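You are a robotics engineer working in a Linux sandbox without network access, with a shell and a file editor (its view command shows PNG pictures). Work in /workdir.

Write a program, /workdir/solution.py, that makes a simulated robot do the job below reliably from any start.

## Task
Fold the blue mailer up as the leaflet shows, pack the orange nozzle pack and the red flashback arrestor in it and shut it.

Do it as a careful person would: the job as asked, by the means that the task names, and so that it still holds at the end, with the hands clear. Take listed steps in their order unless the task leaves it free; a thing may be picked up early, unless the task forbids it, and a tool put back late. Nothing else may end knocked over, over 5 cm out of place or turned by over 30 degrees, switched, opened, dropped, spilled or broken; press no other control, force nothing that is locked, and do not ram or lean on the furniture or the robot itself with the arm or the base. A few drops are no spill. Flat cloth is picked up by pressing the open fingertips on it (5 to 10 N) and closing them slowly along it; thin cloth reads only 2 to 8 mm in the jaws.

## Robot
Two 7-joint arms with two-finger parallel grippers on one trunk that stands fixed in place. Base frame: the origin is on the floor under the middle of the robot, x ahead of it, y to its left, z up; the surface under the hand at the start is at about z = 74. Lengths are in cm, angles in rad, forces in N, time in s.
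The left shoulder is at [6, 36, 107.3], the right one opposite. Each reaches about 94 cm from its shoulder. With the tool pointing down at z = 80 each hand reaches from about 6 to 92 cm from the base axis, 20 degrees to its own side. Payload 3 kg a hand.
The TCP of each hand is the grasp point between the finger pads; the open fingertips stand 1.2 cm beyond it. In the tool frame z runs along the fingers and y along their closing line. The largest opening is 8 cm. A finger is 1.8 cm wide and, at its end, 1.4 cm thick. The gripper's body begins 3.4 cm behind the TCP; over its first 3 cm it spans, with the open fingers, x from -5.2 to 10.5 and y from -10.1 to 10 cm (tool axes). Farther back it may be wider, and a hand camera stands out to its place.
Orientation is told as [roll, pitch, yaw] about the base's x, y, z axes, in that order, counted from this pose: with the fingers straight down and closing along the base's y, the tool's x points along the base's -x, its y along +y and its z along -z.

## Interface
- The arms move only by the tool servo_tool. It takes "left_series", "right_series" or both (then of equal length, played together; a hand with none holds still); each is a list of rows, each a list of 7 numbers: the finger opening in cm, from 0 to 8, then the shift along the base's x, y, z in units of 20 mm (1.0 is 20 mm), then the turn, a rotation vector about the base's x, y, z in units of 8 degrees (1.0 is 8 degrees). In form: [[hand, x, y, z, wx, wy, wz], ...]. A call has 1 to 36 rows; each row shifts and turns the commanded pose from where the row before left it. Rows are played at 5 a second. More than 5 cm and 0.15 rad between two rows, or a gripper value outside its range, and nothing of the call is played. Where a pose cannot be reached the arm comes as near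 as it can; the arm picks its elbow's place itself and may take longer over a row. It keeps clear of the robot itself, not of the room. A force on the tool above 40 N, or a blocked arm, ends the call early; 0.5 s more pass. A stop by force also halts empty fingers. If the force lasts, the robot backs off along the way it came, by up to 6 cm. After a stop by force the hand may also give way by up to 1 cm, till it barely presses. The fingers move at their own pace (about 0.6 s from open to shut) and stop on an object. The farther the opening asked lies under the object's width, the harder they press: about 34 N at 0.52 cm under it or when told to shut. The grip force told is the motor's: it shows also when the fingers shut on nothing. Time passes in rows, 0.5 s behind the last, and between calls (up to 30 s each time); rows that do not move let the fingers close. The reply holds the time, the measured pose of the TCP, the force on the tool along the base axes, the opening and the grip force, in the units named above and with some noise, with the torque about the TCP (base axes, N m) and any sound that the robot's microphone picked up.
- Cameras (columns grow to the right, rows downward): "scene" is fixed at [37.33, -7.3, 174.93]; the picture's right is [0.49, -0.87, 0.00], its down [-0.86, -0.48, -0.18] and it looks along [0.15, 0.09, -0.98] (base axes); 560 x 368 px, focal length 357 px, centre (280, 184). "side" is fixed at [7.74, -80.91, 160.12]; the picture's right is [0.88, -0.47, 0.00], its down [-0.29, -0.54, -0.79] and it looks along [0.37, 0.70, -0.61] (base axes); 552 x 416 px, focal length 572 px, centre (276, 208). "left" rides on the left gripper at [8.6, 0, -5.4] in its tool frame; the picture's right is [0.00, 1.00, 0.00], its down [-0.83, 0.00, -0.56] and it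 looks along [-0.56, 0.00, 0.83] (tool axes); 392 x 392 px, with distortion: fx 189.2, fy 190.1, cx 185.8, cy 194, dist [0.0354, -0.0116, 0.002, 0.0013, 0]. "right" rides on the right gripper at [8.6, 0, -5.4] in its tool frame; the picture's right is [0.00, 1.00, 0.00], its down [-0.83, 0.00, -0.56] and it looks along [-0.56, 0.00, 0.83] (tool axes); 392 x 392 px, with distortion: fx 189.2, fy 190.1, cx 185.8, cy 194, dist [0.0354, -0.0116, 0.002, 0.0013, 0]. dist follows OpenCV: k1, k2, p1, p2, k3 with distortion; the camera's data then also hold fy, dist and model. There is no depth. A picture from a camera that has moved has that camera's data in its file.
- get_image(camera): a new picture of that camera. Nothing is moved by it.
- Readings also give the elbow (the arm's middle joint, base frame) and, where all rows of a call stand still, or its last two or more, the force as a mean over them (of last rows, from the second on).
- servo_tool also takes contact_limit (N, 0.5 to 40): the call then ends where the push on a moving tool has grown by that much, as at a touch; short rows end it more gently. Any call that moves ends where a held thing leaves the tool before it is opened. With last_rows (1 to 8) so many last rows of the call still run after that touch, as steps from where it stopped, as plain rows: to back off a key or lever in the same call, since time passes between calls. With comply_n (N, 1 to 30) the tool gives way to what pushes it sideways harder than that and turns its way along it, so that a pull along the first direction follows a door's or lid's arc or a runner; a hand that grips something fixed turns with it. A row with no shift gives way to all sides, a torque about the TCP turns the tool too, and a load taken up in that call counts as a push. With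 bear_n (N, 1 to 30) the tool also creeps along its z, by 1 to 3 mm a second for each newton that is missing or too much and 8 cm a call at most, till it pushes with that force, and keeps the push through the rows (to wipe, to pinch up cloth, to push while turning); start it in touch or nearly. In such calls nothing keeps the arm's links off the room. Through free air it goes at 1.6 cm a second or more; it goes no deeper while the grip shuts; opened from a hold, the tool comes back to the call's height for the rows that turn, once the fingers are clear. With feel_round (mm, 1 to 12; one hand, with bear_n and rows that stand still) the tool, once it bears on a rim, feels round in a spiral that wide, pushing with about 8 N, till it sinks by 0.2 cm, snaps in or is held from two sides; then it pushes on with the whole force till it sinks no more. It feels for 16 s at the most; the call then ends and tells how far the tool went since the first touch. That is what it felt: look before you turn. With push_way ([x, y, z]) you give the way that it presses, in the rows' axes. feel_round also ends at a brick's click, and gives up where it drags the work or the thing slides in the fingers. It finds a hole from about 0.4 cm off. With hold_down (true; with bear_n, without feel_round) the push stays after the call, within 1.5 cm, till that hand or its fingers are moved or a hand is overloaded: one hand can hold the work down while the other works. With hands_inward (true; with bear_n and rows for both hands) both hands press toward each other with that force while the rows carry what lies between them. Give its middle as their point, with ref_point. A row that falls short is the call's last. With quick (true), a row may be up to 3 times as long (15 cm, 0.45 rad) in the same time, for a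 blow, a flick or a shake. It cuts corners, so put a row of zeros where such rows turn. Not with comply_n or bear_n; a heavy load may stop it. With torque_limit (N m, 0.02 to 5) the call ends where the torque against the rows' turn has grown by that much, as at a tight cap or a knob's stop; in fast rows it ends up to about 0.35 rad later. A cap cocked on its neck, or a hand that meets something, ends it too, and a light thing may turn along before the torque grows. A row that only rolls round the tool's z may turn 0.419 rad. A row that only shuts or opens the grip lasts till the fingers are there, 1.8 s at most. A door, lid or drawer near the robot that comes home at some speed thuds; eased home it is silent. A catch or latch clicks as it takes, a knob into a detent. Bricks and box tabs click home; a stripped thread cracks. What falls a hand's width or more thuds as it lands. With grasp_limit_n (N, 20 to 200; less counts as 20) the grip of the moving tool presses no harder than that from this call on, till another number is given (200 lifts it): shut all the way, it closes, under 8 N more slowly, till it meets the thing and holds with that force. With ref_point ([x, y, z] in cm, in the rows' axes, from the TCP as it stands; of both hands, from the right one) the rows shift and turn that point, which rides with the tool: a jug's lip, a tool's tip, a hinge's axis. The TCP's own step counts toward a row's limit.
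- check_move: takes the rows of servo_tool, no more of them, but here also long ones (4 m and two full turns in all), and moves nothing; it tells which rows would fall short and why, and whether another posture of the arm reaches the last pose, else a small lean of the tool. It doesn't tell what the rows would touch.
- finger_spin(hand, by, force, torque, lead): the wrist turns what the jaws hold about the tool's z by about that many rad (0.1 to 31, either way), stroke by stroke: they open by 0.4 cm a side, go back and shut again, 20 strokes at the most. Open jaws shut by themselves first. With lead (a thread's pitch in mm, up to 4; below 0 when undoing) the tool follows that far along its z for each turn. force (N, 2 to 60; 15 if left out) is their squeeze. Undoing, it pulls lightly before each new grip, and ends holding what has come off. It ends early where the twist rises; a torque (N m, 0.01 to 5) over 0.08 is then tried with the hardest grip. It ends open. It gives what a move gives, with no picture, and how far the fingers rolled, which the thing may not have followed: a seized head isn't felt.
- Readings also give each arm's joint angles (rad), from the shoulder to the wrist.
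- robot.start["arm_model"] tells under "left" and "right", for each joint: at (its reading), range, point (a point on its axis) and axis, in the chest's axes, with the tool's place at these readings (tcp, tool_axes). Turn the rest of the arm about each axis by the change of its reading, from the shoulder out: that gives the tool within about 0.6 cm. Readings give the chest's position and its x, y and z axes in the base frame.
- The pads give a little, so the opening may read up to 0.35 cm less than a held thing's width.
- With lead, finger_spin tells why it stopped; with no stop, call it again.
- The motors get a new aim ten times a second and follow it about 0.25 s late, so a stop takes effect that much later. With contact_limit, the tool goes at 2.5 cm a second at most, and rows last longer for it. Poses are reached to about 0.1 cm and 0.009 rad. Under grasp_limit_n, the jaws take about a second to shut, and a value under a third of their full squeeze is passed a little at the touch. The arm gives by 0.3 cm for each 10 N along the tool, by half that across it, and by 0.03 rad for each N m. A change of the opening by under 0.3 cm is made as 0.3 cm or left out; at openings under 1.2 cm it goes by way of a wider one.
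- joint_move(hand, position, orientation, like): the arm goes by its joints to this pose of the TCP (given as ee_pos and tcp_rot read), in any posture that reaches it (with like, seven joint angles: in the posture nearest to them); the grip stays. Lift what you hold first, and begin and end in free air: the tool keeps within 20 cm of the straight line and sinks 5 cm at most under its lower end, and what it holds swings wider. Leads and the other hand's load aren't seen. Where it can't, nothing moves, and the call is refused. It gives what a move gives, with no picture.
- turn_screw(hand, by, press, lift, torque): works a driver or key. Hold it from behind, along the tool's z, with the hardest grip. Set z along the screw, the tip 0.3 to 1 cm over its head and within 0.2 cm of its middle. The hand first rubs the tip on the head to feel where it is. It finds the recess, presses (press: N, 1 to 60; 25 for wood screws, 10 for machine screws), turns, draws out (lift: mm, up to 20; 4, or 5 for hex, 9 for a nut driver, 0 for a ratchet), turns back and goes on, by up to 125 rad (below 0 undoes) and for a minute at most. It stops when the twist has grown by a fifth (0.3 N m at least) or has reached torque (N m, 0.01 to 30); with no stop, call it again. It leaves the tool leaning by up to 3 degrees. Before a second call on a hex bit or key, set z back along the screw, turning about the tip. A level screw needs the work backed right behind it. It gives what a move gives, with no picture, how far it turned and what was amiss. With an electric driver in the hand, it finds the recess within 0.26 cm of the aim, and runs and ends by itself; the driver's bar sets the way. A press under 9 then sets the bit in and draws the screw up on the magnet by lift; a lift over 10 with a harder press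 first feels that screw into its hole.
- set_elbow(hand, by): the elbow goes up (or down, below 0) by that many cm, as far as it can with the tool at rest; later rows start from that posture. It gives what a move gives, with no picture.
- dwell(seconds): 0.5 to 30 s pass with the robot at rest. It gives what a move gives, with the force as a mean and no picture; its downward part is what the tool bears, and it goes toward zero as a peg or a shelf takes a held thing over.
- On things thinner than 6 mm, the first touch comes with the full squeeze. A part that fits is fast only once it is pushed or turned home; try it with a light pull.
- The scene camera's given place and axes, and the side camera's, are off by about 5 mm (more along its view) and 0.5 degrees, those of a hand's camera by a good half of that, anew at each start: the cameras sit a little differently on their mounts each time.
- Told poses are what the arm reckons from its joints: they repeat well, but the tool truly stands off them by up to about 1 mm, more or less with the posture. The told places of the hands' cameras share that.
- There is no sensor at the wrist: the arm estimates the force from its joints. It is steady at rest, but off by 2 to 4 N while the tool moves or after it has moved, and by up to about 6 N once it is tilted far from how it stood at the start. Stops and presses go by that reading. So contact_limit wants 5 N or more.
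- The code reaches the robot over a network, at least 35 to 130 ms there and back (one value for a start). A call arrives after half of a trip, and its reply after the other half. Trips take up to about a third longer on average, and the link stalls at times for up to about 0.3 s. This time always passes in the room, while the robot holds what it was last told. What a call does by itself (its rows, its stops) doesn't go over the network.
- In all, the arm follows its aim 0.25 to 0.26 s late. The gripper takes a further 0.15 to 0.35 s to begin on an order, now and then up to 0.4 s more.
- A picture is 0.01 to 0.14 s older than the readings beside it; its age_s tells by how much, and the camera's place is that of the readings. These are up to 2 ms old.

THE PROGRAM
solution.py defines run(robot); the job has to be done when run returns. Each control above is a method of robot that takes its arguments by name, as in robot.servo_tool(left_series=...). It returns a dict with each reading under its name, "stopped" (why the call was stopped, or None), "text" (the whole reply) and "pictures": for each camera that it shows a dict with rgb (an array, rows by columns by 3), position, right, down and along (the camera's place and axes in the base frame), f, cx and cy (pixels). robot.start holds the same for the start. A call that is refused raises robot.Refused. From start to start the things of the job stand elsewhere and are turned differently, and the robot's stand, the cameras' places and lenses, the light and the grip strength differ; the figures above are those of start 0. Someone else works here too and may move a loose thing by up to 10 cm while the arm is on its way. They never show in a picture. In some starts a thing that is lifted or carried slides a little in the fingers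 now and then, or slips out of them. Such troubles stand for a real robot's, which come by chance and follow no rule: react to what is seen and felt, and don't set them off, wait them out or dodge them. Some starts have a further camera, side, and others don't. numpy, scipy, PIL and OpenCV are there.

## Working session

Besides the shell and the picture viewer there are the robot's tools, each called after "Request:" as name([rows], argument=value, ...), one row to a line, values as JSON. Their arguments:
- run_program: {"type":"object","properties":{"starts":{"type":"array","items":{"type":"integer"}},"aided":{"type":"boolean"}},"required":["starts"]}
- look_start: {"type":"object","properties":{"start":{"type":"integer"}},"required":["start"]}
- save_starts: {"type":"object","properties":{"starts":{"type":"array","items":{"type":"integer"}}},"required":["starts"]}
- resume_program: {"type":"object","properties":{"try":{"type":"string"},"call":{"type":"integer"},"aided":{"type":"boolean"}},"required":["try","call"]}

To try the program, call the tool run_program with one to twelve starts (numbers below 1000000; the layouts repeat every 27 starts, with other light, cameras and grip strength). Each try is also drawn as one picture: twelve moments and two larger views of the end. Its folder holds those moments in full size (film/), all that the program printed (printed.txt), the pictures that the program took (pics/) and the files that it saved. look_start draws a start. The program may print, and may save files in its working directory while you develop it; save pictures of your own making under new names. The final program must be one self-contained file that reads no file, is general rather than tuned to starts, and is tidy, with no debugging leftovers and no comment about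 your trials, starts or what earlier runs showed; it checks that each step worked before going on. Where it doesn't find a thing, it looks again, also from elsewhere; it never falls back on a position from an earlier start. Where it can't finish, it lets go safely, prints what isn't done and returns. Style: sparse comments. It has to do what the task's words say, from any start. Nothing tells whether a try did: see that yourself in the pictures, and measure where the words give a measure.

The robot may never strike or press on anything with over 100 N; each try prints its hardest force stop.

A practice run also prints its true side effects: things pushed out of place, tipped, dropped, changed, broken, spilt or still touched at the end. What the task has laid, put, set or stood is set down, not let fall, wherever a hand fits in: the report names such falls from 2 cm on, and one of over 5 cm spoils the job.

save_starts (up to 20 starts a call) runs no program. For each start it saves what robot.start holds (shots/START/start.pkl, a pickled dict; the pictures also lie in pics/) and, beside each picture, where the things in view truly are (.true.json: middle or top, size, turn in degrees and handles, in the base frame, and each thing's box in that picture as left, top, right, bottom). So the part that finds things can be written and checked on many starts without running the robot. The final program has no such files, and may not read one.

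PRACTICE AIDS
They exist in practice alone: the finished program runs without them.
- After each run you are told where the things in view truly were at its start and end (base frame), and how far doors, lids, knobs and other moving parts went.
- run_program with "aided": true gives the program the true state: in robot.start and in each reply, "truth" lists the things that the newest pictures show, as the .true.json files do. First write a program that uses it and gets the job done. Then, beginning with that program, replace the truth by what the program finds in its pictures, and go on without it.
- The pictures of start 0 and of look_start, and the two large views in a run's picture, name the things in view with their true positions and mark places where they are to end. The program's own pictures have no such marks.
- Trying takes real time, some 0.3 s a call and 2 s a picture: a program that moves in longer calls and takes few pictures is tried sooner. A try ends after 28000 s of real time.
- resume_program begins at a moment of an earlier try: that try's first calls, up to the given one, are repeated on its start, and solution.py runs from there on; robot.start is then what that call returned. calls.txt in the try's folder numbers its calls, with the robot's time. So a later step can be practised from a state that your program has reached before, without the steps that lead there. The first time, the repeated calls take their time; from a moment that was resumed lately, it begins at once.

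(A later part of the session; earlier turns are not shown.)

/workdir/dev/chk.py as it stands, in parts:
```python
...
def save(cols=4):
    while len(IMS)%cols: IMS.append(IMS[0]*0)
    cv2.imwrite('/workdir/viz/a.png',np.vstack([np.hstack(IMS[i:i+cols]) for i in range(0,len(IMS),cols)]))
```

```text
truly, at the start (base frame, cm): blue mailer middle [52.5, -2.0, 74.1], turned -90.0 degrees; orange nozzle pack middle [62.0, 35.9, 74.9], turned -88.0 degrees; blue mailer inside top [52.9, -2.0, 74.3], turned -90.0 degrees; red flashback arrestor middle [62.1, -32.7, 75.0], turned -21.0 degrees; blue mailer right inner wall middle [52.5, -21.9, 74.1], turned to 0.0 degrees (shut 90.0, open 0.0); blue mailer right wall top middle [52.5, -18.5, 74.1], turned to 0.0 degrees (shut 90.0, open 0.0); blue mailer right outer wall middle [52.5, -15.0, 74.1], turned to 0.0 degrees (shut 90.0, open 0.0); blue mailer right front ear middle [43.3, -14.2, 74.1], turned to -0.0 degrees (shut 90.0, open 0.0); blue mailer right back ear middle [61.7, -14.2, 74.1], turned to 0.0 degrees (shut 90.0, open 0.0); blue mailer left inner wall middle [52.5, 17.9, 74.1], turned to 0.0 degrees (shut 90.0, open 0.0); blue mailer front wall middle [43.2, -2.0, 74.1], turned to 0.0 degrees (shut 90.0, open 0.0); blue mailer left wall top middle [52.5, 14.5, 74.1], turned to 0.0 degrees (shut 90.0, open 0.0); blue mailer left back ear middle [61.7, 10.3, 74.1], turned to 0.0 degrees (shut 90.0, open 0.0); blue mailer back wall middle [61.8, -2.0, 74.1], turned to -0.0 degrees (shut 90.0, open 0.0); blue mailer right lid wing middle [71.0, -13.0, 74.1], turned to 0.0 degrees (shut 90.0, open 0.0); blue mailer left outer wall middle [52.5, 11.0, 74.1], turned to 0.0 degrees (shut 90.0, open 0.0)
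truly, at the end (base frame, cm): blue mailer middle [53.0, -1.9, 74.1], turned -90.0 degrees; orange nozzle pack middle [53.4, 1.8, 75.2], turned -179.0 degrees; blue mailer inside top [53.4, -1.9, 74.3], turned -90.0 degrees; red flashback arrestor middle [53.4, -5.8, 75.3], turned -1.0 degrees; blue mailer right wall top middle [53.1, -11.5, 80.5], turned to 88.0 degrees (shut 90.0, open 0.0); blue mailer left wall top middle [53.0, 7.6, 80.5], turned to 87.8 degrees (shut 90.0, open 0.0); blue mailer right front ear middle [49.6, -11.5, 77.2], turned to 89.5 degrees (shut 90.0, open 0.0); blue mailer left front ear middle [49.5, 7.5, 77.2], turned to 89.5 degrees (shut 90.0, open 0.0); blue mailer right lid wing middle [53.1, -10.1, 78.1], turned to 103.0 degrees (shut 90.0, open 0.0); blue mailer right outer wall middle [53.1, -11.8, 77.3], turned to 89.6 degrees (shut 90.0, open 0.0); blue mailer left lid wing middle [53.0, 6.2, 78.1], turned to 103.2 degrees (shut 90.0, open 0.0); blue mailer left outer wall middle [53.0, 7.9, 77.3], turned to 89.6 degrees (shut 90.0, open 0.0); blue mailer right inner wall middle [53.1, -11.1, 77.4], turned to 91.3 degrees (shut 90.0, open 0.0); blue mailer left inner wall middle [53.0, 7.2, 77.4], turned to 91.5 degrees (shut 90.0, open 0.0); blue mailer right back ear middle [56.4, -11.4, 77.1], turned to 89.6 degrees (shut 90.0, open 0.0); blue mailer left back ear middle [56.3, 7.6, 77.1], turned to 89.6 degrees (shut 90.0, open 0.0)
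truly, parts that move: blue mailer right inner wall turns from 90 (shut) to 0 (open) degrees: 0 at the start, 0 to 107.1 on the way, 91.3 at the end; blue mailer right wall top turns from 90 (shut) to 0 (open) degrees: 0 at the start, -0.4 to 99.3 on the way, 88 at the end; blue mailer right outer wall turns from 90 (shut) to 0 (open) degrees: 0 at the start, 0 to 90.5 on the way, 89.6 at the end; blue mailer right front ear turns from 90 (shut) to 0 (open) degrees: -0 at the start, -12.2 to 165.5 on the way, 89.5 at the end; blue mailer right back ear turns from 90 (shut) to 0 (open) degrees: 0 at the start, -78.9 to 164.5 on the way, 89.6 at the end; blue mailer left inner wall turns from 90 (shut) to 0 (open) degrees: 0 at the start, 0 to 110.7 on the way, 91.5 at the end; blue mailer front wall turns from 90 (shut) to 0 (open) degrees: 0 at the start, 0 to 140.7 on the way, 89.5 at the end; blue mailer left wall top turns from 90 (shut) to 0 (open) degrees: 0 at the start, -0.5 to 98 on the way, 87.8 at the end

start 1021: the program ran to its end; ended at 678 s after 286 calls; force stops 0; side effects: none; picture: runs/081_start1021/film.png
truly, at the start (base frame, cm): blue mailer middle [57.7, -0.1, 74.1], turned -89.0 degrees; orange nozzle pack middle [64.1, 37.2, 74.9], turned 180.0 degrees; blue mailer inside top [58.1, 0.0, 74.3], turned -89.0 degrees; red flashback arrestor middle [64.1, -31.5, 75.0], turned 71.0 degrees; blue mailer right inner wall middle [57.9, -20.0, 74.1], turned to 0.0 degrees (shut 90.0, open 0.0); blue mailer right wall top middle [57.9, -16.5, 74.1], turned to 0.0 degrees (shut 90.0, open 0.0); blue mailer right outer wall middle [57.8, -13.1, 74.1], turned to 0.0 degrees (shut 90.0, open 0.0); blue mailer right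 back ear middle [67.0, -12.2, 74.1], turned to 0.0 degrees (shut 90.0, open 0.0); blue mailer right front ear middle [48.6, -12.4, 74.1], turned to -0.0 degrees (shut 90.0, open 0.0); blue mailer left inner wall middle [57.4, 19.9, 74.1], turned to 0.0 degrees (shut 90.0, open 0.0); blue mailer right lid wing middle [76.3, -10.9, 74.1], turned to 0.0 degrees (shut 90.0, open 0.0); blue mailer left front ear middle [48.3, 12.1, 74.1], turned to -0.0 degrees (shut 90.0, open 0.0); blue mailer left wall top middle [57.4, 16.4, 74.1], turned to 0.0 degrees (shut 90.0, open 0.0); blue mailer left outer wall middle [57.5, 12.9, 74.1], turned to 0.0 degrees (shut 90.0, open 0.0); blue mailer back wall middle [67.0, 0.1, 74.1], turned to -0.0 degrees (shut 90.0, open 0.0); blue mailer lid middle [76.1, 0.2, 74.1], turned to -0.0 degrees (shut 90.0, open 0.0)
truly, at the end (base frame, cm): blue mailer middle [57.1, -0.1, 74.1], turned -91.0 degrees; orange nozzle pack middle [57.6, 3.8, 75.2], turned -179.0 degrees; blue mailer inside top [57.5, -0.1, 74.3], turned -91.0 degrees; red flashback arrestor middle [57.7, -3.9, 75.3], turned -2.0 degrees; blue mailer right wall top middle [57.0, -9.6, 80.5], turned to 84.0 degrees (shut 90.0, open 0.0); blue mailer left wall top middle [57.3, 9.5, 80.5], turned to 87.3 degrees (shut 90.0, open 0.0); blue mailer right front ear middle [53.5, -9.5, 77.2], turned to 89.5 degrees (shut 90.0, open 0.0); blue mailer left front ear middle [53.8, 9.5, 77.2], turned to 89.5 degrees (shut 90.0, open 0.0); blue mailer right outer wall middle [57.0, -9.9, 77.3], turned to 89.6 degrees (shut 90.0, open 0.0); blue mailer right lid wing middle [57.0, -8.2, 78.0], turned to 103.0 degrees (shut 90.0, open 0.0); blue mailer right inner wall middle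 [57.0, -9.2, 77.4], turned to 95.3 degrees (shut 90.0, open 0.0); blue mailer left outer wall middle [57.3, 9.8, 77.3], turned to 89.6 degrees (shut 90.0, open 0.0); blue mailer left lid wing middle [57.3, 8.1, 78.0], turned to 103.2 degrees (shut 90.0, open 0.0); blue mailer left inner wall middle [57.2, 9.1, 77.4], turned to 92.0 degrees (shut 90.0, open 0.0); blue mailer right back ear middle [60.3, -9.6, 77.1], turned to 89.6 degrees (shut 90.0, open 0.0); blue mailer left back ear middle [60.6, 9.4, 77.1], turned to 89.6 degrees (shut 90.0, open 0.0)
truly, parts that move: blue mailer right inner wall turns from 90 (shut) to 0 (open) degrees: 0 at the start, 0 to 108.3 on the way, 95.3 at the end; blue mailer right wall top turns from 90 (shut) to 0 (open) degrees: 0 at the start, -0.4 to 99.2 on the way, 84 at the end; blue mailer right outer wall turns from 90 (shut) to 0 (open) degrees: 0 at the start, 0 to 90.5 on the way, 89.6 at the end; blue mailer right back ear turns from 90 (shut) to 0 (open) degrees: 0 at the start, -78.8 to 165.9 on the way, 89.6 at the end; blue mailer right front ear turns from 90 (shut) to 0 (open) degrees: -0 at the start, -16.5 to 165.2 on the way, 89.5 at the end; blue mailer left inner wall turns from 90 (shut) to 0 (open) degrees: 0 at the start, 0 to 105 on the way, 92 at the end; blue mailer right lid wing turns from 90 (shut) to 0 (open) degrees: 0 at the start, -0.3 to 172 on the way, 103 at the end; blue mailer left front ear turns from 90 (shut) to 0 (open) degrees: -0 at the start, -16.5 to 164.9 on the way, 89.5 at the end

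start 1022: the program ran to its end; ended at 696 s after 297 calls; force stops 2, the hardest at 40 N; side effects: none; picture: runs/081_start1022/film.png
truly, at the start (base frame, cm): blue mailer middle [52.5, -2.0, 74.1], turned -90.0 degrees; orange nozzle pack middle [61.8, 31.5, 74.9], turned 51.0 degrees; blue mailer inside top [52.9, -2.0, 74.3], turned -90.0 degrees; red flashback arrestor middle [60.3, -34.2, 75.0], turned -148.0 degrees; blue mailer left inner wall middle [52.5, 17.9, 74.1], turned to 0.0 degrees (shut 90.0, open 0.0); blue mailer left wall top middle [52.5, 14.5, 74.1], turned to 0.0 degrees (shut 90.0, open 0.0); blue mailer left back ear middle [61.7, 10.3, 74.1], turned to 0.0 degrees (shut 90.0, open 0.0); blue mailer left outer wall middle [52.5, 11.0, 74.1], turned to 0.0 degrees (shut 90.0, open 0.0); blue mailer left lid wing middle [71.0, 9.1, 74.1], turned to 0.0 degrees (shut 90.0, open 0.0); blue mailer left front ear middle [43.3, 10.3, 74.1], turned to -0.0 degrees (shut 90.0, open 0.0); blue mailer right inner wall middle [52.5, -21.9, 74.1], turned to 0.0 degrees (shut 90.0, open 0.0); blue mailer right wall top middle [52.5, -18.5, 74.1], turned to 0.0 degrees (shut 90.0, open 0.0); blue mailer back wall middle [61.8, -2.0, 74.1], turned to -0.0 degrees (shut 90.0, open 0.0); blue mailer right outer wall middle [52.5, -15.0, 74.1], turned to 0.0 degrees (shut 90.0, open 0.0); blue mailer right back ear middle [61.7, -14.2, 74.1], turned to 0.0 degrees (shut 90.0, open 0.0); blue mailer right front ear middle [43.3, -14.2, 74.1], turned to -0.0 degrees (shut 90.0, open 0.0)
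truly, at the end (base frame, cm): blue mailer middle [54.1, -1.8, 74.1], turned -90.0 degrees; orange nozzle pack middle [54.5, 1.8, 75.2], turned 2.0 degrees; blue mailer inside top [54.5, -1.8, 74.3], turned -90.0 degrees; red flashback arrestor middle [53.6, -5.8, 75.3], turned 179.0 degrees; blue mailer left wall top middle [54.0, 7.7, 80.5], turned to 86.9 degrees (shut 90.0, open 0.0); blue mailer right wall top middle [54.1, -11.3, 80.5], turned to 88.3 degrees (shut 90.0, open 0.0); blue mailer right front ear middle [50.7, -11.3, 77.2], turned to 89.5 degrees (shut 90.0, open 0.0); blue mailer left front ear middle [50.6, 7.7, 77.2], turned to 89.5 degrees (shut 90.0, open 0.0); blue mailer right lid wing middle [54.1, -10.0, 78.1], turned to 103.1 degrees (shut 90.0, open 0.0); blue mailer left lid wing middle [54.1, 6.4, 78.1], turned to 103.2 degrees (shut 90.0, open 0.0); blue mailer right outer wall middle [54.1, -11.6, 77.3], turned to 89.6 degrees (shut 90.0, open 0.0); blue mailer left outer wall middle [54.0, 8.1, 77.3], turned to 89.6 degrees (shut 90.0, open 0.0); blue mailer left inner wall middle [54.0, 7.4, 77.4], turned to 92.4 degrees (shut 90.0, open 0.0); blue mailer right inner wall middle [54.1, -10.9, 77.4], turned to 91.0 degrees (shut 90.0, open 0.0); blue mailer left back ear middle [57.4, 7.7, 77.1], turned to 89.6 degrees (shut 90.0, open 0.0); blue mailer right back ear middle [57.5, -11.3, 77.1], turned to 89.6 degrees (shut 90.0, open 0.0)
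truly, parts that move: blue mailer left inner wall turns from 90 (shut) to 0 (open) degrees: 0 at the start, 0 to 118.4 on the way, 92.4 at the end; blue mailer left wall top turns from 90 (shut) to 0 (open) degrees: 0 at the start, -0.5 to 99.3 on the way, 86.9 at the end; blue mailer left back ear turns from 90 (shut) to 0 (open) degrees: 0 at the start, -78.9 to 166.6 on the way, 89.6 at the end; blue mailer left outer wall turns from 90 (shut) to 0 (open) degrees: 0 at the start, 0 to 90.7 on the way, 89.6 at the end; blue mailer left lid wing turns from 90 (shut) to 0 (open) degrees: 0 at the start, -2.9 to 172 on the way, 103.2 at the end; blue mailer left front ear turns from 90 (shut) to 0 (open) degrees: -0 at the start, -16.4 to 166.8 on the way, 89.5 at the end; blue mailer right inner wall turns from 90 (shut) to 0 (open) degrees: 0 at the start, 0 to 112.2 on the way, 91 at the end; blue mailer right wall top turns from 90 (shut) to 0 (open) degrees: 0 at the start, -0.5 to 99.4 on the way, 88.3 at the end

start 1023: the program ran to its end; ended at 741 s after 311 calls; force stops 0; side effects: none; picture: runs/081_start1023/film.png
truly, at the start (base frame, cm): blue mailer middle [57.5, 13.0, 74.1], turned -90.0 degrees; orange nozzle pack middle [66.2, 44.3, 74.9], turned 162.0 degrees; blue mailer inside top [57.9, 13.0, 74.3], turned -90.0 degrees; red flashback arrestor middle [66.0, -15.8, 75.0], turned -77.0 degrees; blue mailer right inner wall middle [57.5, -6.9, 74.1], turned to 0.0 degrees (shut 90.0, open 0.0); blue mailer right wall top middle [57.5, -3.5, 74.1], turned to 0.0 degrees (shut 90.0, open 0.0); blue mailer left front ear middle [48.3, 25.3, 74.1], turned to -0.0 degrees (shut 90.0, open 0.0); blue mailer right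 outer wall middle [57.5, 0.0, 74.1], turned to 0.0 degrees (shut 90.0, open 0.0); blue mailer left inner wall middle [57.5, 32.9, 74.1], turned to 0.0 degrees (shut 90.0, open 0.0); blue mailer left wall top middle [57.5, 29.5, 74.1], turned to 0.0 degrees (shut 90.0, open 0.0); blue mailer right front ear middle [48.3, 0.8, 74.1], turned to -0.0 degrees (shut 90.0, open 0.0); blue mailer left outer wall middle [57.5, 26.0, 74.1], turned to 0.0 degrees (shut 90.0, open 0.0); blue mailer right back ear middle [66.7, 0.8, 74.1], turned to 0.0 degrees (shut 90.0, open 0.0); blue mailer front wall middle [48.2, 13.0, 74.1], turned to 0.0 degrees (shut 90.0, open 0.0); blue mailer left back ear middle [66.7, 25.3, 74.1], turned to 0.0 degrees (shut 90.0, open 0.0); blue mailer right lid wing middle [76.0, 2.0, 74.1], turned to 0.0 degrees (shut 90.0, open 0.0)
truly, at the end (base frame, cm): blue mailer middle [57.1, 9.6, 74.1], turned -92.0 degrees; orange nozzle pack middle [57.5, 13.5, 75.2], turned 179.0 degrees; blue mailer inside top [57.5, 9.6, 74.3], turned -92.0 degrees; red flashback arrestor middle [57.7, 5.7, 75.3], turned -3.0 degrees; blue mailer right wall top middle [56.8, 0.1, 80.5], turned to 83.0 degrees (shut 90.0, open 0.0); blue mailer left wall top middle [57.4, 19.1, 80.5], turned to 86.1 degrees (shut 90.0, open 0.0); blue mailer left front ear middle [54.0, 19.2, 77.2], turned to 89.5 degrees (shut 90.0, open 0.0); blue mailer right front ear middle [53.3, 0.2, 77.2], turned to 89.5 degrees (shut 90.0, open 0.0); blue mailer right outer wall middle [56.8, -0.3, 77.3], turned to 89.6 degrees (shut 90.0, open 0.0); blue mailer right lid wing middle [56.8, 1.4, 78.0], turned to 103.1 degrees (shut 90.0, open 0.0); blue mailer left outer wall middle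 [57.4, 19.4, 77.3], turned to 89.6 degrees (shut 90.0, open 0.0); blue mailer right inner wall middle [56.8, 0.4, 77.4], turned to 96.3 degrees (shut 90.0, open 0.0); blue mailer left lid wing middle [57.4, 17.7, 78.0], turned to 103.2 degrees (shut 90.0, open 0.0); blue mailer left inner wall middle [57.4, 18.7, 77.4], turned to 93.3 degrees (shut 90.0, open 0.0); blue mailer right back ear middle [60.1, 0.0, 77.1], turned to 89.6 degrees (shut 90.0, open 0.0); blue mailer left back ear middle [60.7, 19.0, 77.1], turned to 89.6 degrees (shut 90.0, open 0.0)
truly, parts that move: blue mailer right inner wall turns from 90 (shut) to 0 (open) degrees: 0 at the start, 0 to 109.1 on the way, 96.3 at the end; blue mailer right wall top turns from 90 (shut) to 0 (open) degrees: 0 at the start, -0.3 to 99.2 on the way, 83 at the end; blue mailer left front ear turns from 90 (shut) to 0 (open) degrees: -0 at the start, -15 to 165.5 on the way, 89.5 at the end; blue mailer right outer wall turns from 90 (shut) to 0 (open) degrees: 0 at the start, 0 to 90.6 on the way, 89.6 at the end; blue mailer left inner wall turns from 90 (shut) to 0 (open) degrees: 0 at the start, 0 to 109.6 on the way, 93.3 at the end; blue mailer left wall top turns from 90 (shut) to 0 (open) degrees: 0 at the start, -0.4 to 98.2 on the way, 86.1 at the end; blue mailer right front ear turns from 90 (shut) to 0 (open) degrees: -0 at the start, -15 to 166.5 on the way, 89.5 at the end; blue mailer left outer wall turns from 90 (shut) to 0 (open) degrees: 0 at the start, 0 to 90.7 on the way, 89.6 at the end
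```

```bash
cd /workdir; ls runs/081_start1016/pics | tail -16; ls runs/081_start1016/film; cat runs/081*/printed.txt | wc -c; python3 - <<'E'
from PIL import Image, ImageDraw
import glob
ds=sorted(glob.glob('/workdir/runs/081*'))
S=Image.new('RGB',(6*260,4*260))
for i,d in enumerate(ds):
    p=sorted(glob.glob(d+'/pics/*_right.png'))
    for k,f in enumerate((p[-3],p[-1])):
        im=Image.open(f).convert('RGB').crop((40,20,352,332)).resize((260,260)); ImageDraw.Draw(im).text((4,4),d[-4:]+' '+f.split('/')[-1],fill='yellow')
        S.paste(im,((i%6)*260,((i//6)*2+k)*260))
S.save('/workdir/viz/end081.png')
E
```

```text
241_left.json
241_left.png
242_right.json
242_right.png
288_left.json
288_left.png
289_right.json
289_right.png
300_left.json
300_left.png
301_right.json
301_right.png
317_left.json
317_left.png
318_right.json
318_right.png
00_0s.png
01_24s.png
02_51s.png
03_95s.png
04_123s.png
05_159s.png
06_205s.png
07_262s.png
08_329s.png
09_454s.png
10_565s.png
11_674s.png
0
```

View /workdir/viz/end081.png

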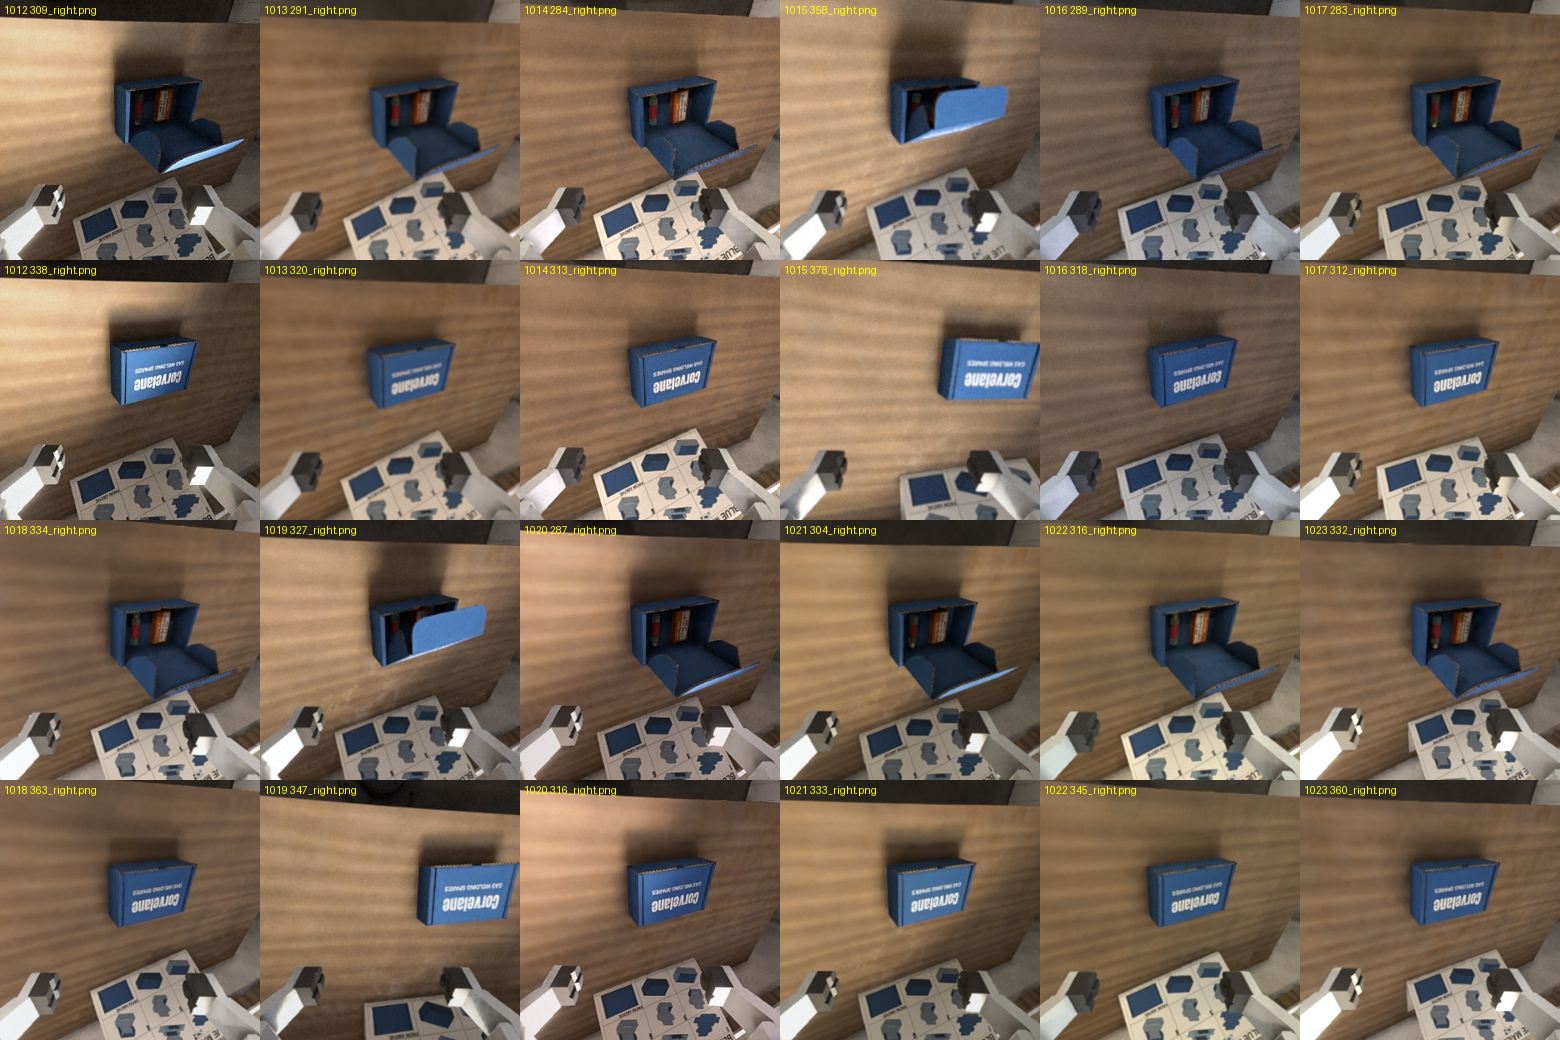

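Request:
run_program(starts=[1024,1025,1026,1027,1028,1029,1030,1032,1033,1035,1036,1037])

```text
start 1024: the program ran to its end; ended at 730 s after 304 calls; force stops 1, the hardest at 40 N; side effects: none; picture: runs/082_start1024/film.png
truly, at the start (base frame, cm): blue mailer middle [52.5, 8.0, 74.1], turned -90.0 degrees; orange nozzle pack middle [63.4, 44.6, 74.9], turned 55.0 degrees; blue mailer inside top [52.9, 8.0, 74.3], turned -90.0 degrees; red flashback arrestor middle [61.1, -26.5, 75.0], turned 43.0 degrees; blue mailer left inner wall middle [52.5, 27.9, 74.1], turned to 0.0 degrees (shut 90.0, open 0.0); blue mailer left wall top middle [52.5, 24.5, 74.1], turned to 0.0 degrees (shut 90.0, open 0.0); blue mailer right back ear middle [61.7, -4.2, 74.1], turned to 0.0 degrees (shut 90.0, open 0.0); blue mailer left outer wall middle [52.5, 21.0, 74.1], turned to 0.0 degrees (shut 90.0, open 0.0); blue mailer right inner wall middle [52.5, -11.9, 74.1], turned to 0.0 degrees (shut 90.0, open 0.0); blue mailer right wall top middle [52.5, -8.5, 74.1], turned to 0.0 degrees (shut 90.0, open 0.0); blue mailer right outer wall middle [52.5, -5.0, 74.1], turned to 0.0 degrees (shut 90.0, open 0.0); blue mailer right lid wing middle [71.0, -3.0, 74.1], turned to 0.0 degrees (shut 90.0, open 0.0); blue mailer left front ear middle [43.3, 20.3, 74.1], turned to -0.0 degrees (shut 90.0, open 0.0); blue mailer left back ear middle [61.7, 20.3, 74.1], turned to 0.0 degrees (shut 90.0, open 0.0); blue mailer right front ear middle [43.3, -4.2, 74.1], turned to -0.0 degrees (shut 90.0, open 0.0); blue mailer back wall middle [61.8, 8.0, 74.1], turned to -0.0 degrees (shut 90.0, open 0.0)
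truly, at the end (base frame, cm): blue mailer middle [50.8, 8.1, 74.1], turned -92.0 degrees; orange nozzle pack middle [51.3, 12.0, 75.2], turned -1.0 degrees; blue mailer inside top [51.2, 8.1, 74.3], turned -92.0 degrees; red flashback arrestor middle [51.1, 4.1, 75.3], turned -4.0 degrees; blue mailer right wall top middle [50.4, -1.4, 80.5], turned to 85.3 degrees (shut 90.0, open 0.0); blue mailer left wall top middle [51.1, 17.6, 80.5], turned to 87.8 degrees (shut 90.0, open 0.0); blue mailer left front ear middle [47.7, 17.7, 77.2], turned to 89.5 degrees (shut 90.0, open 0.0); blue mailer right front ear middle [47.0, -1.3, 77.2], turned to 89.5 degrees (shut 90.0, open 0.0); blue mailer right outer wall middle [50.4, -1.8, 77.3], turned to 89.6 degrees (shut 90.0, open 0.0); blue mailer right lid wing middle [50.5, -0.1, 78.0], turned to 103.0 degrees (shut 90.0, open 0.0); blue mailer left outer wall middle [51.1, 17.9, 77.3], turned to 89.6 degrees (shut 90.0, open 0.0); blue mailer left lid wing middle [51.1, 16.2, 78.0], turned to 103.2 degrees (shut 90.0, open 0.0); blue mailer right inner wall middle [50.4, -1.0, 77.4], turned to 94.0 degrees (shut 90.0, open 0.0); blue mailer left inner wall middle [51.1, 17.2, 77.4], turned to 91.6 degrees (shut 90.0, open 0.0); blue mailer right back ear middle [53.7, -1.5, 77.1], turned to 89.6 degrees (shut 90.0, open 0.0); blue mailer left back ear middle [54.5, 17.5, 77.1], turned to 89.6 degrees (shut 90.0, open 0.0)
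truly, parts that move: blue mailer left inner wall turns from 90 (shut) to 0 (open) degrees: 0 at the start, -0.1 to 106.8 on the way, 91.6 at the end; blue mailer left wall top turns from 90 (shut) to 0 (open) degrees: 0 at the start, -0.4 to 97.1 on the way, 87.8 at the end; blue mailer right back ear turns from 90 (shut) to 0 (open) degrees: 0 at the start, -75.4 to 165.5 on the way, 89.6 at the end; blue mailer left outer wall turns from 90 (shut) to 0 (open) degrees: 0 at the start, 0 to 90.7 on the way, 89.6 at the end; blue mailer right inner wall turns from 90 (shut) to 0 (open) degrees: 0 at the start, -0.1 to 106.3 on the way, 94 at the end; blue mailer right wall top turns from 90 (shut) to 0 (open) degrees: 0 at the start, -0.5 to 99.3 on the way, 85.3 at the end; blue mailer right outer wall turns from 90 (shut) to 0 (open) degrees: 0 at the start, 0 to 90.5 on the way, 89.6 at the end; blue mailer right lid wing turns from 90 (shut) to 0 (open) degrees: 0 at the start, 0 to 172 on the way, 103 at the end

start 1025: the program ran to its end; ended at 658 s after 269 calls; force stops 0; side effects: none; picture: runs/082_start1025/film.png
truly, at the start (base frame, cm): blue mailer middle [52.5, -2.0, 74.1], turned -90.0 degrees; orange nozzle pack middle [61.6, 33.5, 74.9], turned -31.0 degrees; blue mailer inside top [52.9, -2.0, 74.3], turned -90.0 degrees; red flashback arrestor middle [62.3, -34.1, 75.0], turned -14.0 degrees; blue mailer left inner wall middle [52.5, 17.9, 74.1], turned to 0.0 degrees (shut 90.0, open 0.0); blue mailer left wall top middle [52.5, 14.5, 74.1], turned to 0.0 degrees (shut 90.0, open 0.0); blue mailer left outer wall middle [52.5, 11.0, 74.1], turned to 0.0 degrees (shut 90.0, open 0.0); blue mailer left back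 ear middle [61.7, 10.3, 74.1], turned to 0.0 degrees (shut 90.0, open 0.0); blue mailer left front ear middle [43.3, 10.3, 74.1], turned to -0.0 degrees (shut 90.0, open 0.0); blue mailer right inner wall middle [52.5, -21.9, 74.1], turned to 0.0 degrees (shut 90.0, open 0.0); blue mailer right wall top middle [52.5, -18.5, 74.1], turned to 0.0 degrees (shut 90.0, open 0.0); blue mailer left lid wing middle [71.0, 9.1, 74.1], turned to 0.0 degrees (shut 90.0, open 0.0); blue mailer right outer wall middle [52.5, -15.0, 74.1], turned to 0.0 degrees (shut 90.0, open 0.0); blue mailer right back ear middle [61.7, -14.2, 74.1], turned to 0.0 degrees (shut 90.0, open 0.0); blue mailer front wall middle [43.2, -2.0, 74.1], turned to 0.0 degrees (shut 90.0, open 0.0); blue mailer back wall middle [61.8, -2.0, 74.1], turned to -0.0 degrees (shut 90.0, open 0.0)
truly, at the end (base frame, cm): blue mailer middle [54.1, -2.3, 74.1], turned -88.0 degrees; orange nozzle pack middle [54.2, 1.4, 75.2], turned 4.0 degrees; blue mailer inside top [54.5, -2.3, 74.3], turned -88.0 degrees; red flashback arrestor middle [54.8, -6.2, 75.3], turned 0.0 degrees; blue mailer left wall top middle [53.8, 7.2, 80.5], turned to 88.1 degrees (shut 90.0, open 0.0); blue mailer right wall top middle [54.4, -11.8, 80.5], turned to 86.5 degrees (shut 90.0, open 0.0); blue mailer right front ear middle [51.0, -11.9, 77.2], turned to 89.5 degrees (shut 90.0, open 0.0); blue mailer left front ear middle [50.4, 7.1, 77.2], turned to 89.5 degrees (shut 90.0, open 0.0); blue mailer left outer wall middle [53.8, 7.6, 77.3], turned to 89.6 degrees (shut 90.0, open 0.0); blue mailer right outer wall middle [54.5, -12.1, 77.3], turned to 89.6 degrees (shut 90.0, open 0.0); blue mailer left lid wing middle [53.9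, 5.9, 77.9], turned to 103.2 degrees (shut 90.0, open 0.0); blue mailer right lid wing middle [54.5, -10.5, 77.9], turned to 103.1 degrees (shut 90.0, open 0.0); blue mailer left inner wall middle [53.8, 6.8, 77.4], turned to 91.3 degrees (shut 90.0, open 0.0); blue mailer right inner wall middle [54.4, -11.4, 77.4], turned to 92.8 degrees (shut 90.0, open 0.0); blue mailer left back ear middle [57.2, 7.3, 77.1], turned to 89.6 degrees (shut 90.0, open 0.0); blue mailer right back ear middle [57.8, -11.7, 77.1], turned to 89.6 degrees (shut 90.0, open 0.0)
truly, parts that move: blue mailer left inner wall turns from 90 (shut) to 0 (open) degrees: 0 at the start, 0 to 114.7 on the way, 91.3 at the end; blue mailer left wall top turns from 90 (shut) to 0 (open) degrees: 0 at the start, -0.5 to 98.4 on the way, 88.1 at the end; blue mailer left outer wall turns from 90 (shut) to 0 (open) degrees: 0 at the start, 0 to 90.7 on the way, 89.6 at the end; blue mailer left back ear turns from 90 (shut) to 0 (open) degrees: 0 at the start, -78.9 to 165.5 on the way, 89.6 at the end; blue mailer left front ear turns from 90 (shut) to 0 (open) degrees: -0 at the start, -13.8 to 164.7 on the way, 89.5 at the end; blue mailer right inner wall turns from 90 (shut) to 0 (open) degrees: 0 at the start, 0 to 116.5 on the way, 92.8 at the end; blue mailer right wall top turns from 90 (shut) to 0 (open) degrees: 0 at the start, -0.4 to 99.3 on the way, 86.5 at the end; blue mailer left lid wing turns from 90 (shut) to 0 (open) degrees: 0 at the start, -3.6 to 172 on the way, 103.2 at the end

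start 1026: the program ran to its end; ended at 813 s after 345 calls; force stops 0; side effects: none; picture: runs/082_start1026/film.png
truly, at the start (base frame, cm): blue mailer middle [47.5, 8.0, 74.1], turned -90.0 degrees; orange nozzle pack middle [52.2, 41.3, 74.9], turned 89.0 degrees; blue mailer inside top [47.9, 8.0, 74.3], turned -90.0 degrees; red flashback arrestor middle [57.6, -24.7, 75.0], turned -64.0 degrees; blue mailer right inner wall middle [47.5, -11.9, 74.1], turned to 0.0 degrees (shut 90.0, open 0.0); blue mailer right back ear middle [56.7, -4.2, 74.1], turned to 0.0 degrees (shut 90.0, open 0.0); blue mailer right wall top middle [47.5, -8.5, 74.1], turned to 0.0 degrees (shut 90.0, open 0.0); blue mailer right outer wall middle [47.5, -5.0, 74.1], turned to 0.0 degrees (shut 90.0, open 0.0); blue mailer right lid wing middle [66.0, -3.0, 74.1], turned to 0.0 degrees (shut 90.0, open 0.0); blue mailer right front ear middle [38.3, -4.2, 74.1], turned to -0.0 degrees (shut 90.0, open 0.0); blue mailer left inner wall middle [47.5, 27.9, 74.1], turned to 0.0 degrees (shut 90.0, open 0.0); blue mailer left wall top middle [47.5, 24.5, 74.1], turned to 0.0 degrees (shut 90.0, open 0.0); blue mailer back wall middle [56.8, 8.0, 74.1], turned to -0.0 degrees (shut 90.0, open 0.0); blue mailer left outer wall middle [47.5, 21.0, 74.1], turned to 0.0 degrees (shut 90.0, open 0.0); blue mailer left back ear middle [56.7, 20.3, 74.1], turned to 0.0 degrees (shut 90.0, open 0.0); blue mailer lid middle [65.9, 8.0, 74.1], turned to -0.0 degrees (shut 90.0, open 0.0)
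truly, at the end (base frame, cm): blue mailer middle [51.0, 8.7, 74.1], turned -91.0 degrees; orange nozzle pack middle [51.5, 12.7, 75.2], turned 0.0 degrees; blue mailer inside top [51.4, 8.7, 74.3], turned -91.0 degrees; red flashback arrestor middle [51.6, 4.9, 75.3], turned -1.0 degrees; blue mailer left wall top middle [51.2, 18.3, 80.5], turned to 88.8 degrees (shut 90.0, open 0.0); blue mailer right wall top middle [50.9, -0.8, 80.5], turned to 87.5 degrees (shut 90.0, open 0.0); blue mailer left outer wall middle [51.2, 18.6, 77.3], turned to 89.6 degrees (shut 90.0, open 0.0); blue mailer right outer wall middle [50.9, -1.1, 77.3], turned to 89.6 degrees (shut 90.0, open 0.0); blue mailer left lid wing middle [51.2, 16.9, 78.0], turned to 103.2 degrees (shut 90.0, open 0.0); blue mailer right lid wing middle [51.0, 0.6, 78.0], turned to 103.0 degrees (shut 90.0, open 0.0); blue mailer left inner wall middle [51.2, 17.9, 77.4], turned to 90.6 degrees (shut 90.0, open 0.0); blue mailer left back ear middle [54.5, 18.2, 77.1], turned to 89.6 degrees (shut 90.0, open 0.0); blue mailer right inner wall middle [50.9, -0.4, 77.4], turned to 91.8 degrees (shut 90.0, open 0.0); blue mailer right back ear middle [54.3, -0.8, 77.1], turned to 89.6 degrees (shut 90.0, open 0.0); blue mailer left front ear middle [47.7, 18.3, 77.2], turned to 89.5 degrees (shut 90.0, open 0.0); blue mailer right front ear middle [47.5, -0.7, 77.2], turned to 89.5 degrees (shut 90.0, open 0.0)
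truly, parts that move: blue mailer right inner wall turns from 90 (shut) to 0 (open) degrees: 0 at the start, 0 to 109.3 on the way, 91.8 at the end; blue mailer right back ear turns from 90 (shut) to 0 (open) degrees: 0 at the start, -71.8 to 164.9 on the way, 89.6 at the end; blue mailer right wall top turns from 90 (shut) to 0 (open) degrees: 0 at the start, -0.5 to 99.3 on the way, 87.5 at the end; blue mailer right outer wall turns from 90 (shut) to 0 (open) degrees: 0 at the start, 0 to 90.5 on the way, 89.6 at the end; blue mailer right lid wing turns from 90 (shut) to 0 (open) degrees: 0 at the start, -0.2 to 172 on the way, 103 at the end; blue mailer right front ear turns from 90 (shut) to 0 (open) degrees: -0 at the start, -15.9 to 165.2 on the way, 89.5 at the end; blue mailer left inner wall turns from 90 (shut) to 0 (open) degrees: 0 at the start, 0 to 105.9 on the way, 90.6 at the end; blue mailer left wall top turns from 90 (shut) to 0 (open) degrees: 0 at the start, -0.5 to 98.5 on the way, 88.8 at the end

start 1027: the program ran to its end; ended at 689 s after 285 calls; force stops 0; side effects: none; picture: runs/082_start1027/film.png
truly, at the start (base frame, cm): blue mailer middle [52.5, 3.0, 74.1], turned -90.0 degrees; orange nozzle pack middle [58.3, 38.3, 74.9], turned 61.0 degrees; blue mailer inside top [52.9, 3.0, 74.3], turned -90.0 degrees; red flashback arrestor middle [61.6, -29.1, 75.0], turned 119.0 degrees; blue mailer right inner wall middle [52.5, -16.9, 74.1], turned to 0.0 degrees (shut 90.0, open 0.0); blue mailer right wall top middle [52.5, -13.5, 74.1], turned to 0.0 degrees (shut 90.0, open 0.0); blue mailer right outer wall middle [52.5, -10.0, 74.1], turned to 0.0 degrees (shut 90.0, open 0.0); blue mailer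 right back ear middle [61.7, -9.2, 74.1], turned to 0.0 degrees (shut 90.0, open 0.0); blue mailer right front ear middle [43.3, -9.2, 74.1], turned to -0.0 degrees (shut 90.0, open 0.0); blue mailer left inner wall middle [52.5, 22.9, 74.1], turned to 0.0 degrees (shut 90.0, open 0.0); blue mailer left wall top middle [52.5, 19.5, 74.1], turned to 0.0 degrees (shut 90.0, open 0.0); blue mailer right lid wing middle [71.0, -8.0, 74.1], turned to 0.0 degrees (shut 90.0, open 0.0); blue mailer left outer wall middle [52.5, 16.0, 74.1], turned to 0.0 degrees (shut 90.0, open 0.0); blue mailer left front ear middle [43.3, 15.3, 74.1], turned to -0.0 degrees (shut 90.0, open 0.0); blue mailer left back ear middle [61.7, 15.3, 74.1], turned to 0.0 degrees (shut 90.0, open 0.0); blue mailer back wall middle [61.8, 3.0, 74.1], turned to -0.0 degrees (shut 90.0, open 0.0)
truly, at the end (base frame, cm): blue mailer middle [52.8, 3.1, 74.1], turned -91.0 degrees; orange nozzle pack middle [53.3, 7.0, 75.2], turned 0.0 degrees; blue mailer inside top [53.2, 3.1, 74.3], turned -91.0 degrees; red flashback arrestor middle [52.3, -0.7, 75.3], turned 178.0 degrees; blue mailer left wall top middle [53.0, 12.7, 80.5], turned to 88.2 degrees (shut 90.0, open 0.0); blue mailer right wall top middle [52.7, -6.4, 80.5], turned to 87.8 degrees (shut 90.0, open 0.0); blue mailer left front ear middle [49.5, 12.7, 77.2], turned to 89.5 degrees (shut 90.0, open 0.0); blue mailer right front ear middle [49.3, -6.3, 77.2], turned to 89.5 degrees (shut 90.0, open 0.0); blue mailer left lid wing middle [53.0, 11.3, 78.1], turned to 103.2 degrees (shut 90.0, open 0.0); blue mailer right outer wall middle [52.7, -6.7, 77.3], turned to 89.6 degrees (shut 90.0, open 0.0); blue mailer left outer wall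 middle [53.0, 13.0, 77.3], turned to 89.6 degrees (shut 90.0, open 0.0); blue mailer right lid wing middle [52.8, -5.0, 78.1], turned to 103.0 degrees (shut 90.0, open 0.0); blue mailer right inner wall middle [52.7, -6.0, 77.4], turned to 91.5 degrees (shut 90.0, open 0.0); blue mailer left inner wall middle [53.0, 12.3, 77.4], turned to 91.1 degrees (shut 90.0, open 0.0); blue mailer right back ear middle [56.1, -6.4, 77.1], turned to 89.6 degrees (shut 90.0, open 0.0); blue mailer left back ear middle [56.3, 12.6, 77.1], turned to 89.6 degrees (shut 90.0, open 0.0)
truly, parts that move: blue mailer right inner wall turns from 90 (shut) to 0 (open) degrees: 0 at the start, 0 to 107.1 on the way, 91.5 at the end; blue mailer right wall top turns from 90 (shut) to 0 (open) degrees: 0 at the start, -0.4 to 99.3 on the way, 87.8 at the end; blue mailer right outer wall turns from 90 (shut) to 0 (open) degrees: 0 at the start, 0 to 90.5 on the way, 89.6 at the end; blue mailer right back ear turns from 90 (shut) to 0 (open) degrees: 0 at the start, -78.8 to 163.3 on the way, 89.6 at the end; blue mailer right front ear turns from 90 (shut) to 0 (open) degrees: -0 at the start, -13.3 to 166.2 on the way, 89.5 at the end; blue mailer left inner wall turns from 90 (shut) to 0 (open) degrees: 0 at the start, 0 to 104.7 on the way, 91.1 at the end; blue mailer left wall top turns from 90 (shut) to 0 (open) degrees: 0 at the start, -0.4 to 98.5 on the way, 88.2 at the end; blue mailer right lid wing turns from 90 (shut) to 0 (open) degrees: 0 at the start, 0 to 172 on the way, 103 at the end

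start 1028: the program ran to its end; ended at 708 s after 306 calls; force stops 0; side effects: none; picture: runs/082_start1028/film.png
truly, at the start (base frame, cm): blue mailer middle [52.5, -2.0, 74.1], turned -90.0 degrees; orange nozzle pack middle [61.8, 35.2, 74.9], turned -107.0 degrees; blue mailer inside top [52.9, -2.0, 74.3], turned -90.0 degrees; red flashback arrestor middle [59.9, -30.4, 75.0], turned -170.0 degrees; blue mailer right inner wall middle [52.5, -21.9, 74.1], turned to 0.0 degrees (shut 90.0, open 0.0); blue mailer right wall top middle [52.5, -18.5, 74.1], turned to 0.0 degrees (shut 90.0, open 0.0); blue mailer right outer wall middle [52.5, -15.0, 74.1], turned to 0.0 degrees (shut 90.0, open 0.0); blue mailer left inner wall middle [52.5, 17.9, 74.1], turned to 0.0 degrees (shut 90.0, open 0.0); blue mailer left back ear middle [61.7, 10.3, 74.1], turned to 0.0 degrees (shut 90.0, open 0.0); blue mailer left wall top middle [52.5, 14.5, 74.1], turned to 0.0 degrees (shut 90.0, open 0.0); blue mailer right back ear middle [61.7, -14.2, 74.1], turned to 0.0 degrees (shut 90.0, open 0.0); blue mailer left outer wall middle [52.5, 11.0, 74.1], turned to 0.0 degrees (shut 90.0, open 0.0); blue mailer right front ear middle [43.3, -14.2, 74.1], turned to -0.0 degrees (shut 90.0, open 0.0); blue mailer left lid wing middle [71.0, 9.1, 74.1], turned to 0.0 degrees (shut 90.0, open 0.0); blue mailer right lid wing middle [71.0, -13.0, 74.1], turned to 0.0 degrees (shut 90.0, open 0.0); blue mailer left front ear middle [43.3, 10.3, 74.1], turned to -0.0 degrees (shut 90.0, open 0.0)
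truly, at the end (base frame, cm): blue mailer middle [53.3, 0.1, 74.1], turned -89.0 degrees; orange nozzle pack middle [53.3, 3.8, 75.2], turned -177.0 degrees; blue mailer inside top [53.7, 0.1, 74.3], turned -89.0 degrees; red flashback arrestor middle [52.9, -3.8, 75.3], turned -179.0 degrees; blue mailer right wall top middle [53.4, -9.5, 80.5], turned to 88.6 degrees (shut 90.0, open 0.0); blue mailer left wall top middle [53.2, 9.6, 80.5], turned to 83.2 degrees (shut 90.0, open 0.0); blue mailer right outer wall middle [53.4, -9.8, 77.3], turned to 89.6 degrees (shut 90.0, open 0.0); blue mailer right lid wing middle [53.4, -8.1, 78.0], turned to 103.0 degrees (shut 90.0, open 0.0); blue mailer left outer wall middle [53.2, 9.9, 77.3], turned to 89.6 degrees (shut 90.0, open 0.0); blue mailer right inner wall middle [53.4, -9.1, 77.4], turned to 90.8 degrees (shut 90.0, open 0.0); blue mailer right back ear middle [56.8, -9.4, 77.1], turned to 89.6 degrees (shut 90.0, open 0.0); blue mailer left lid wing middle [53.3, 8.2, 78.0], turned to 103.2 degrees (shut 90.0, open 0.0); blue mailer left inner wall middle [53.2, 9.2, 77.4], turned to 96.1 degrees (shut 90.0, open 0.0); blue mailer left back ear middle [56.6, 9.6, 77.1], turned to 89.6 degrees (shut 90.0, open 0.0); blue mailer right front ear middle [50.0, -9.5, 77.2], turned to 89.5 degrees (shut 90.0, open 0.0); blue mailer left front ear middle [49.8, 9.5, 77.2], turned to 89.5 degrees (shut 90.0, open 0.0)
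truly, parts that move: blue mailer right inner wall turns from 90 (shut) to 0 (open) degrees: 0 at the start, 0 to 103.4 on the way, 90.8 at the end; blue mailer right wall top turns from 90 (shut) to 0 (open) degrees: 0 at the start, -0.5 to 99.4 on the way, 88.6 at the end; blue mailer right outer wall turns from 90 (shut) to 0 (open) degrees: 0 at the start, 0 to 90.5 on the way, 89.6 at the end; blue mailer left inner wall turns from 90 (shut) to 0 (open) degrees: 0 at the start, 0 to 110 on the way, 96.1 at the end; blue mailer left back ear turns from 90 (shut) to 0 (open) degrees: 0 at the start, -78.8 to 165.5 on the way, 89.6 at the end; blue mailer left wall top turns from 90 (shut) to 0 (open) degrees: 0 at the start, -0.5 to 98.9 on the way, 83.2 at the end; blue mailer right back ear turns from 90 (shut) to 0 (open) degrees: 0 at the start, -78.8 to 165.1 on the way, 89.6 at the end; blue mailer left outer wall turns from 90 (shut) to 0 (open) degrees: 0 at the start, 0 to 90.7 on the way, 89.6 at the end

start 1029: the program ran to its end; ended at 693 s after 297 calls; force stops 0; side effects: none; picture: runs/082_start1029/film.png
truly, at the start (base frame, cm): blue mailer middle [47.5, 8.0, 74.1], turned -90.0 degrees; orange nozzle pack middle [55.3, 45.9, 74.9], turned 146.0 degrees; blue mailer inside top [47.9, 8.0, 74.3], turned -90.0 degrees; red flashback arrestor middle [54.7, -21.5, 75.0], turned -62.0 degrees; blue mailer left inner wall middle [47.5, 27.9, 74.1], turned to 0.0 degrees (shut 90.0, open 0.0); blue mailer left wall top middle [47.5, 24.5, 74.1], turned to 0.0 degrees (shut 90.0, open 0.0); blue mailer left outer wall middle [47.5, 21.0, 74.1], turned to 0.0 degrees (shut 90.0, open 0.0); blue mailer left back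 ear middle [56.7, 20.3, 74.1], turned to 0.0 degrees (shut 90.0, open 0.0); blue mailer left front ear middle [38.3, 20.3, 74.1], turned to -0.0 degrees (shut 90.0, open 0.0); blue mailer right inner wall middle [47.5, -11.9, 74.1], turned to 0.0 degrees (shut 90.0, open 0.0); blue mailer right back ear middle [56.7, -4.2, 74.1], turned to 0.0 degrees (shut 90.0, open 0.0); blue mailer left lid wing middle [66.0, 19.1, 74.1], turned to 0.0 degrees (shut 90.0, open 0.0); blue mailer right wall top middle [47.5, -8.5, 74.1], turned to 0.0 degrees (shut 90.0, open 0.0); blue mailer right lid wing middle [66.0, -3.0, 74.1], turned to 0.0 degrees (shut 90.0, open 0.0); blue mailer right outer wall middle [47.5, -5.0, 74.1], turned to 0.0 degrees (shut 90.0, open 0.0); blue mailer back wall middle [56.8, 8.0, 74.1], turned to -0.0 degrees (shut 90.0, open 0.0)
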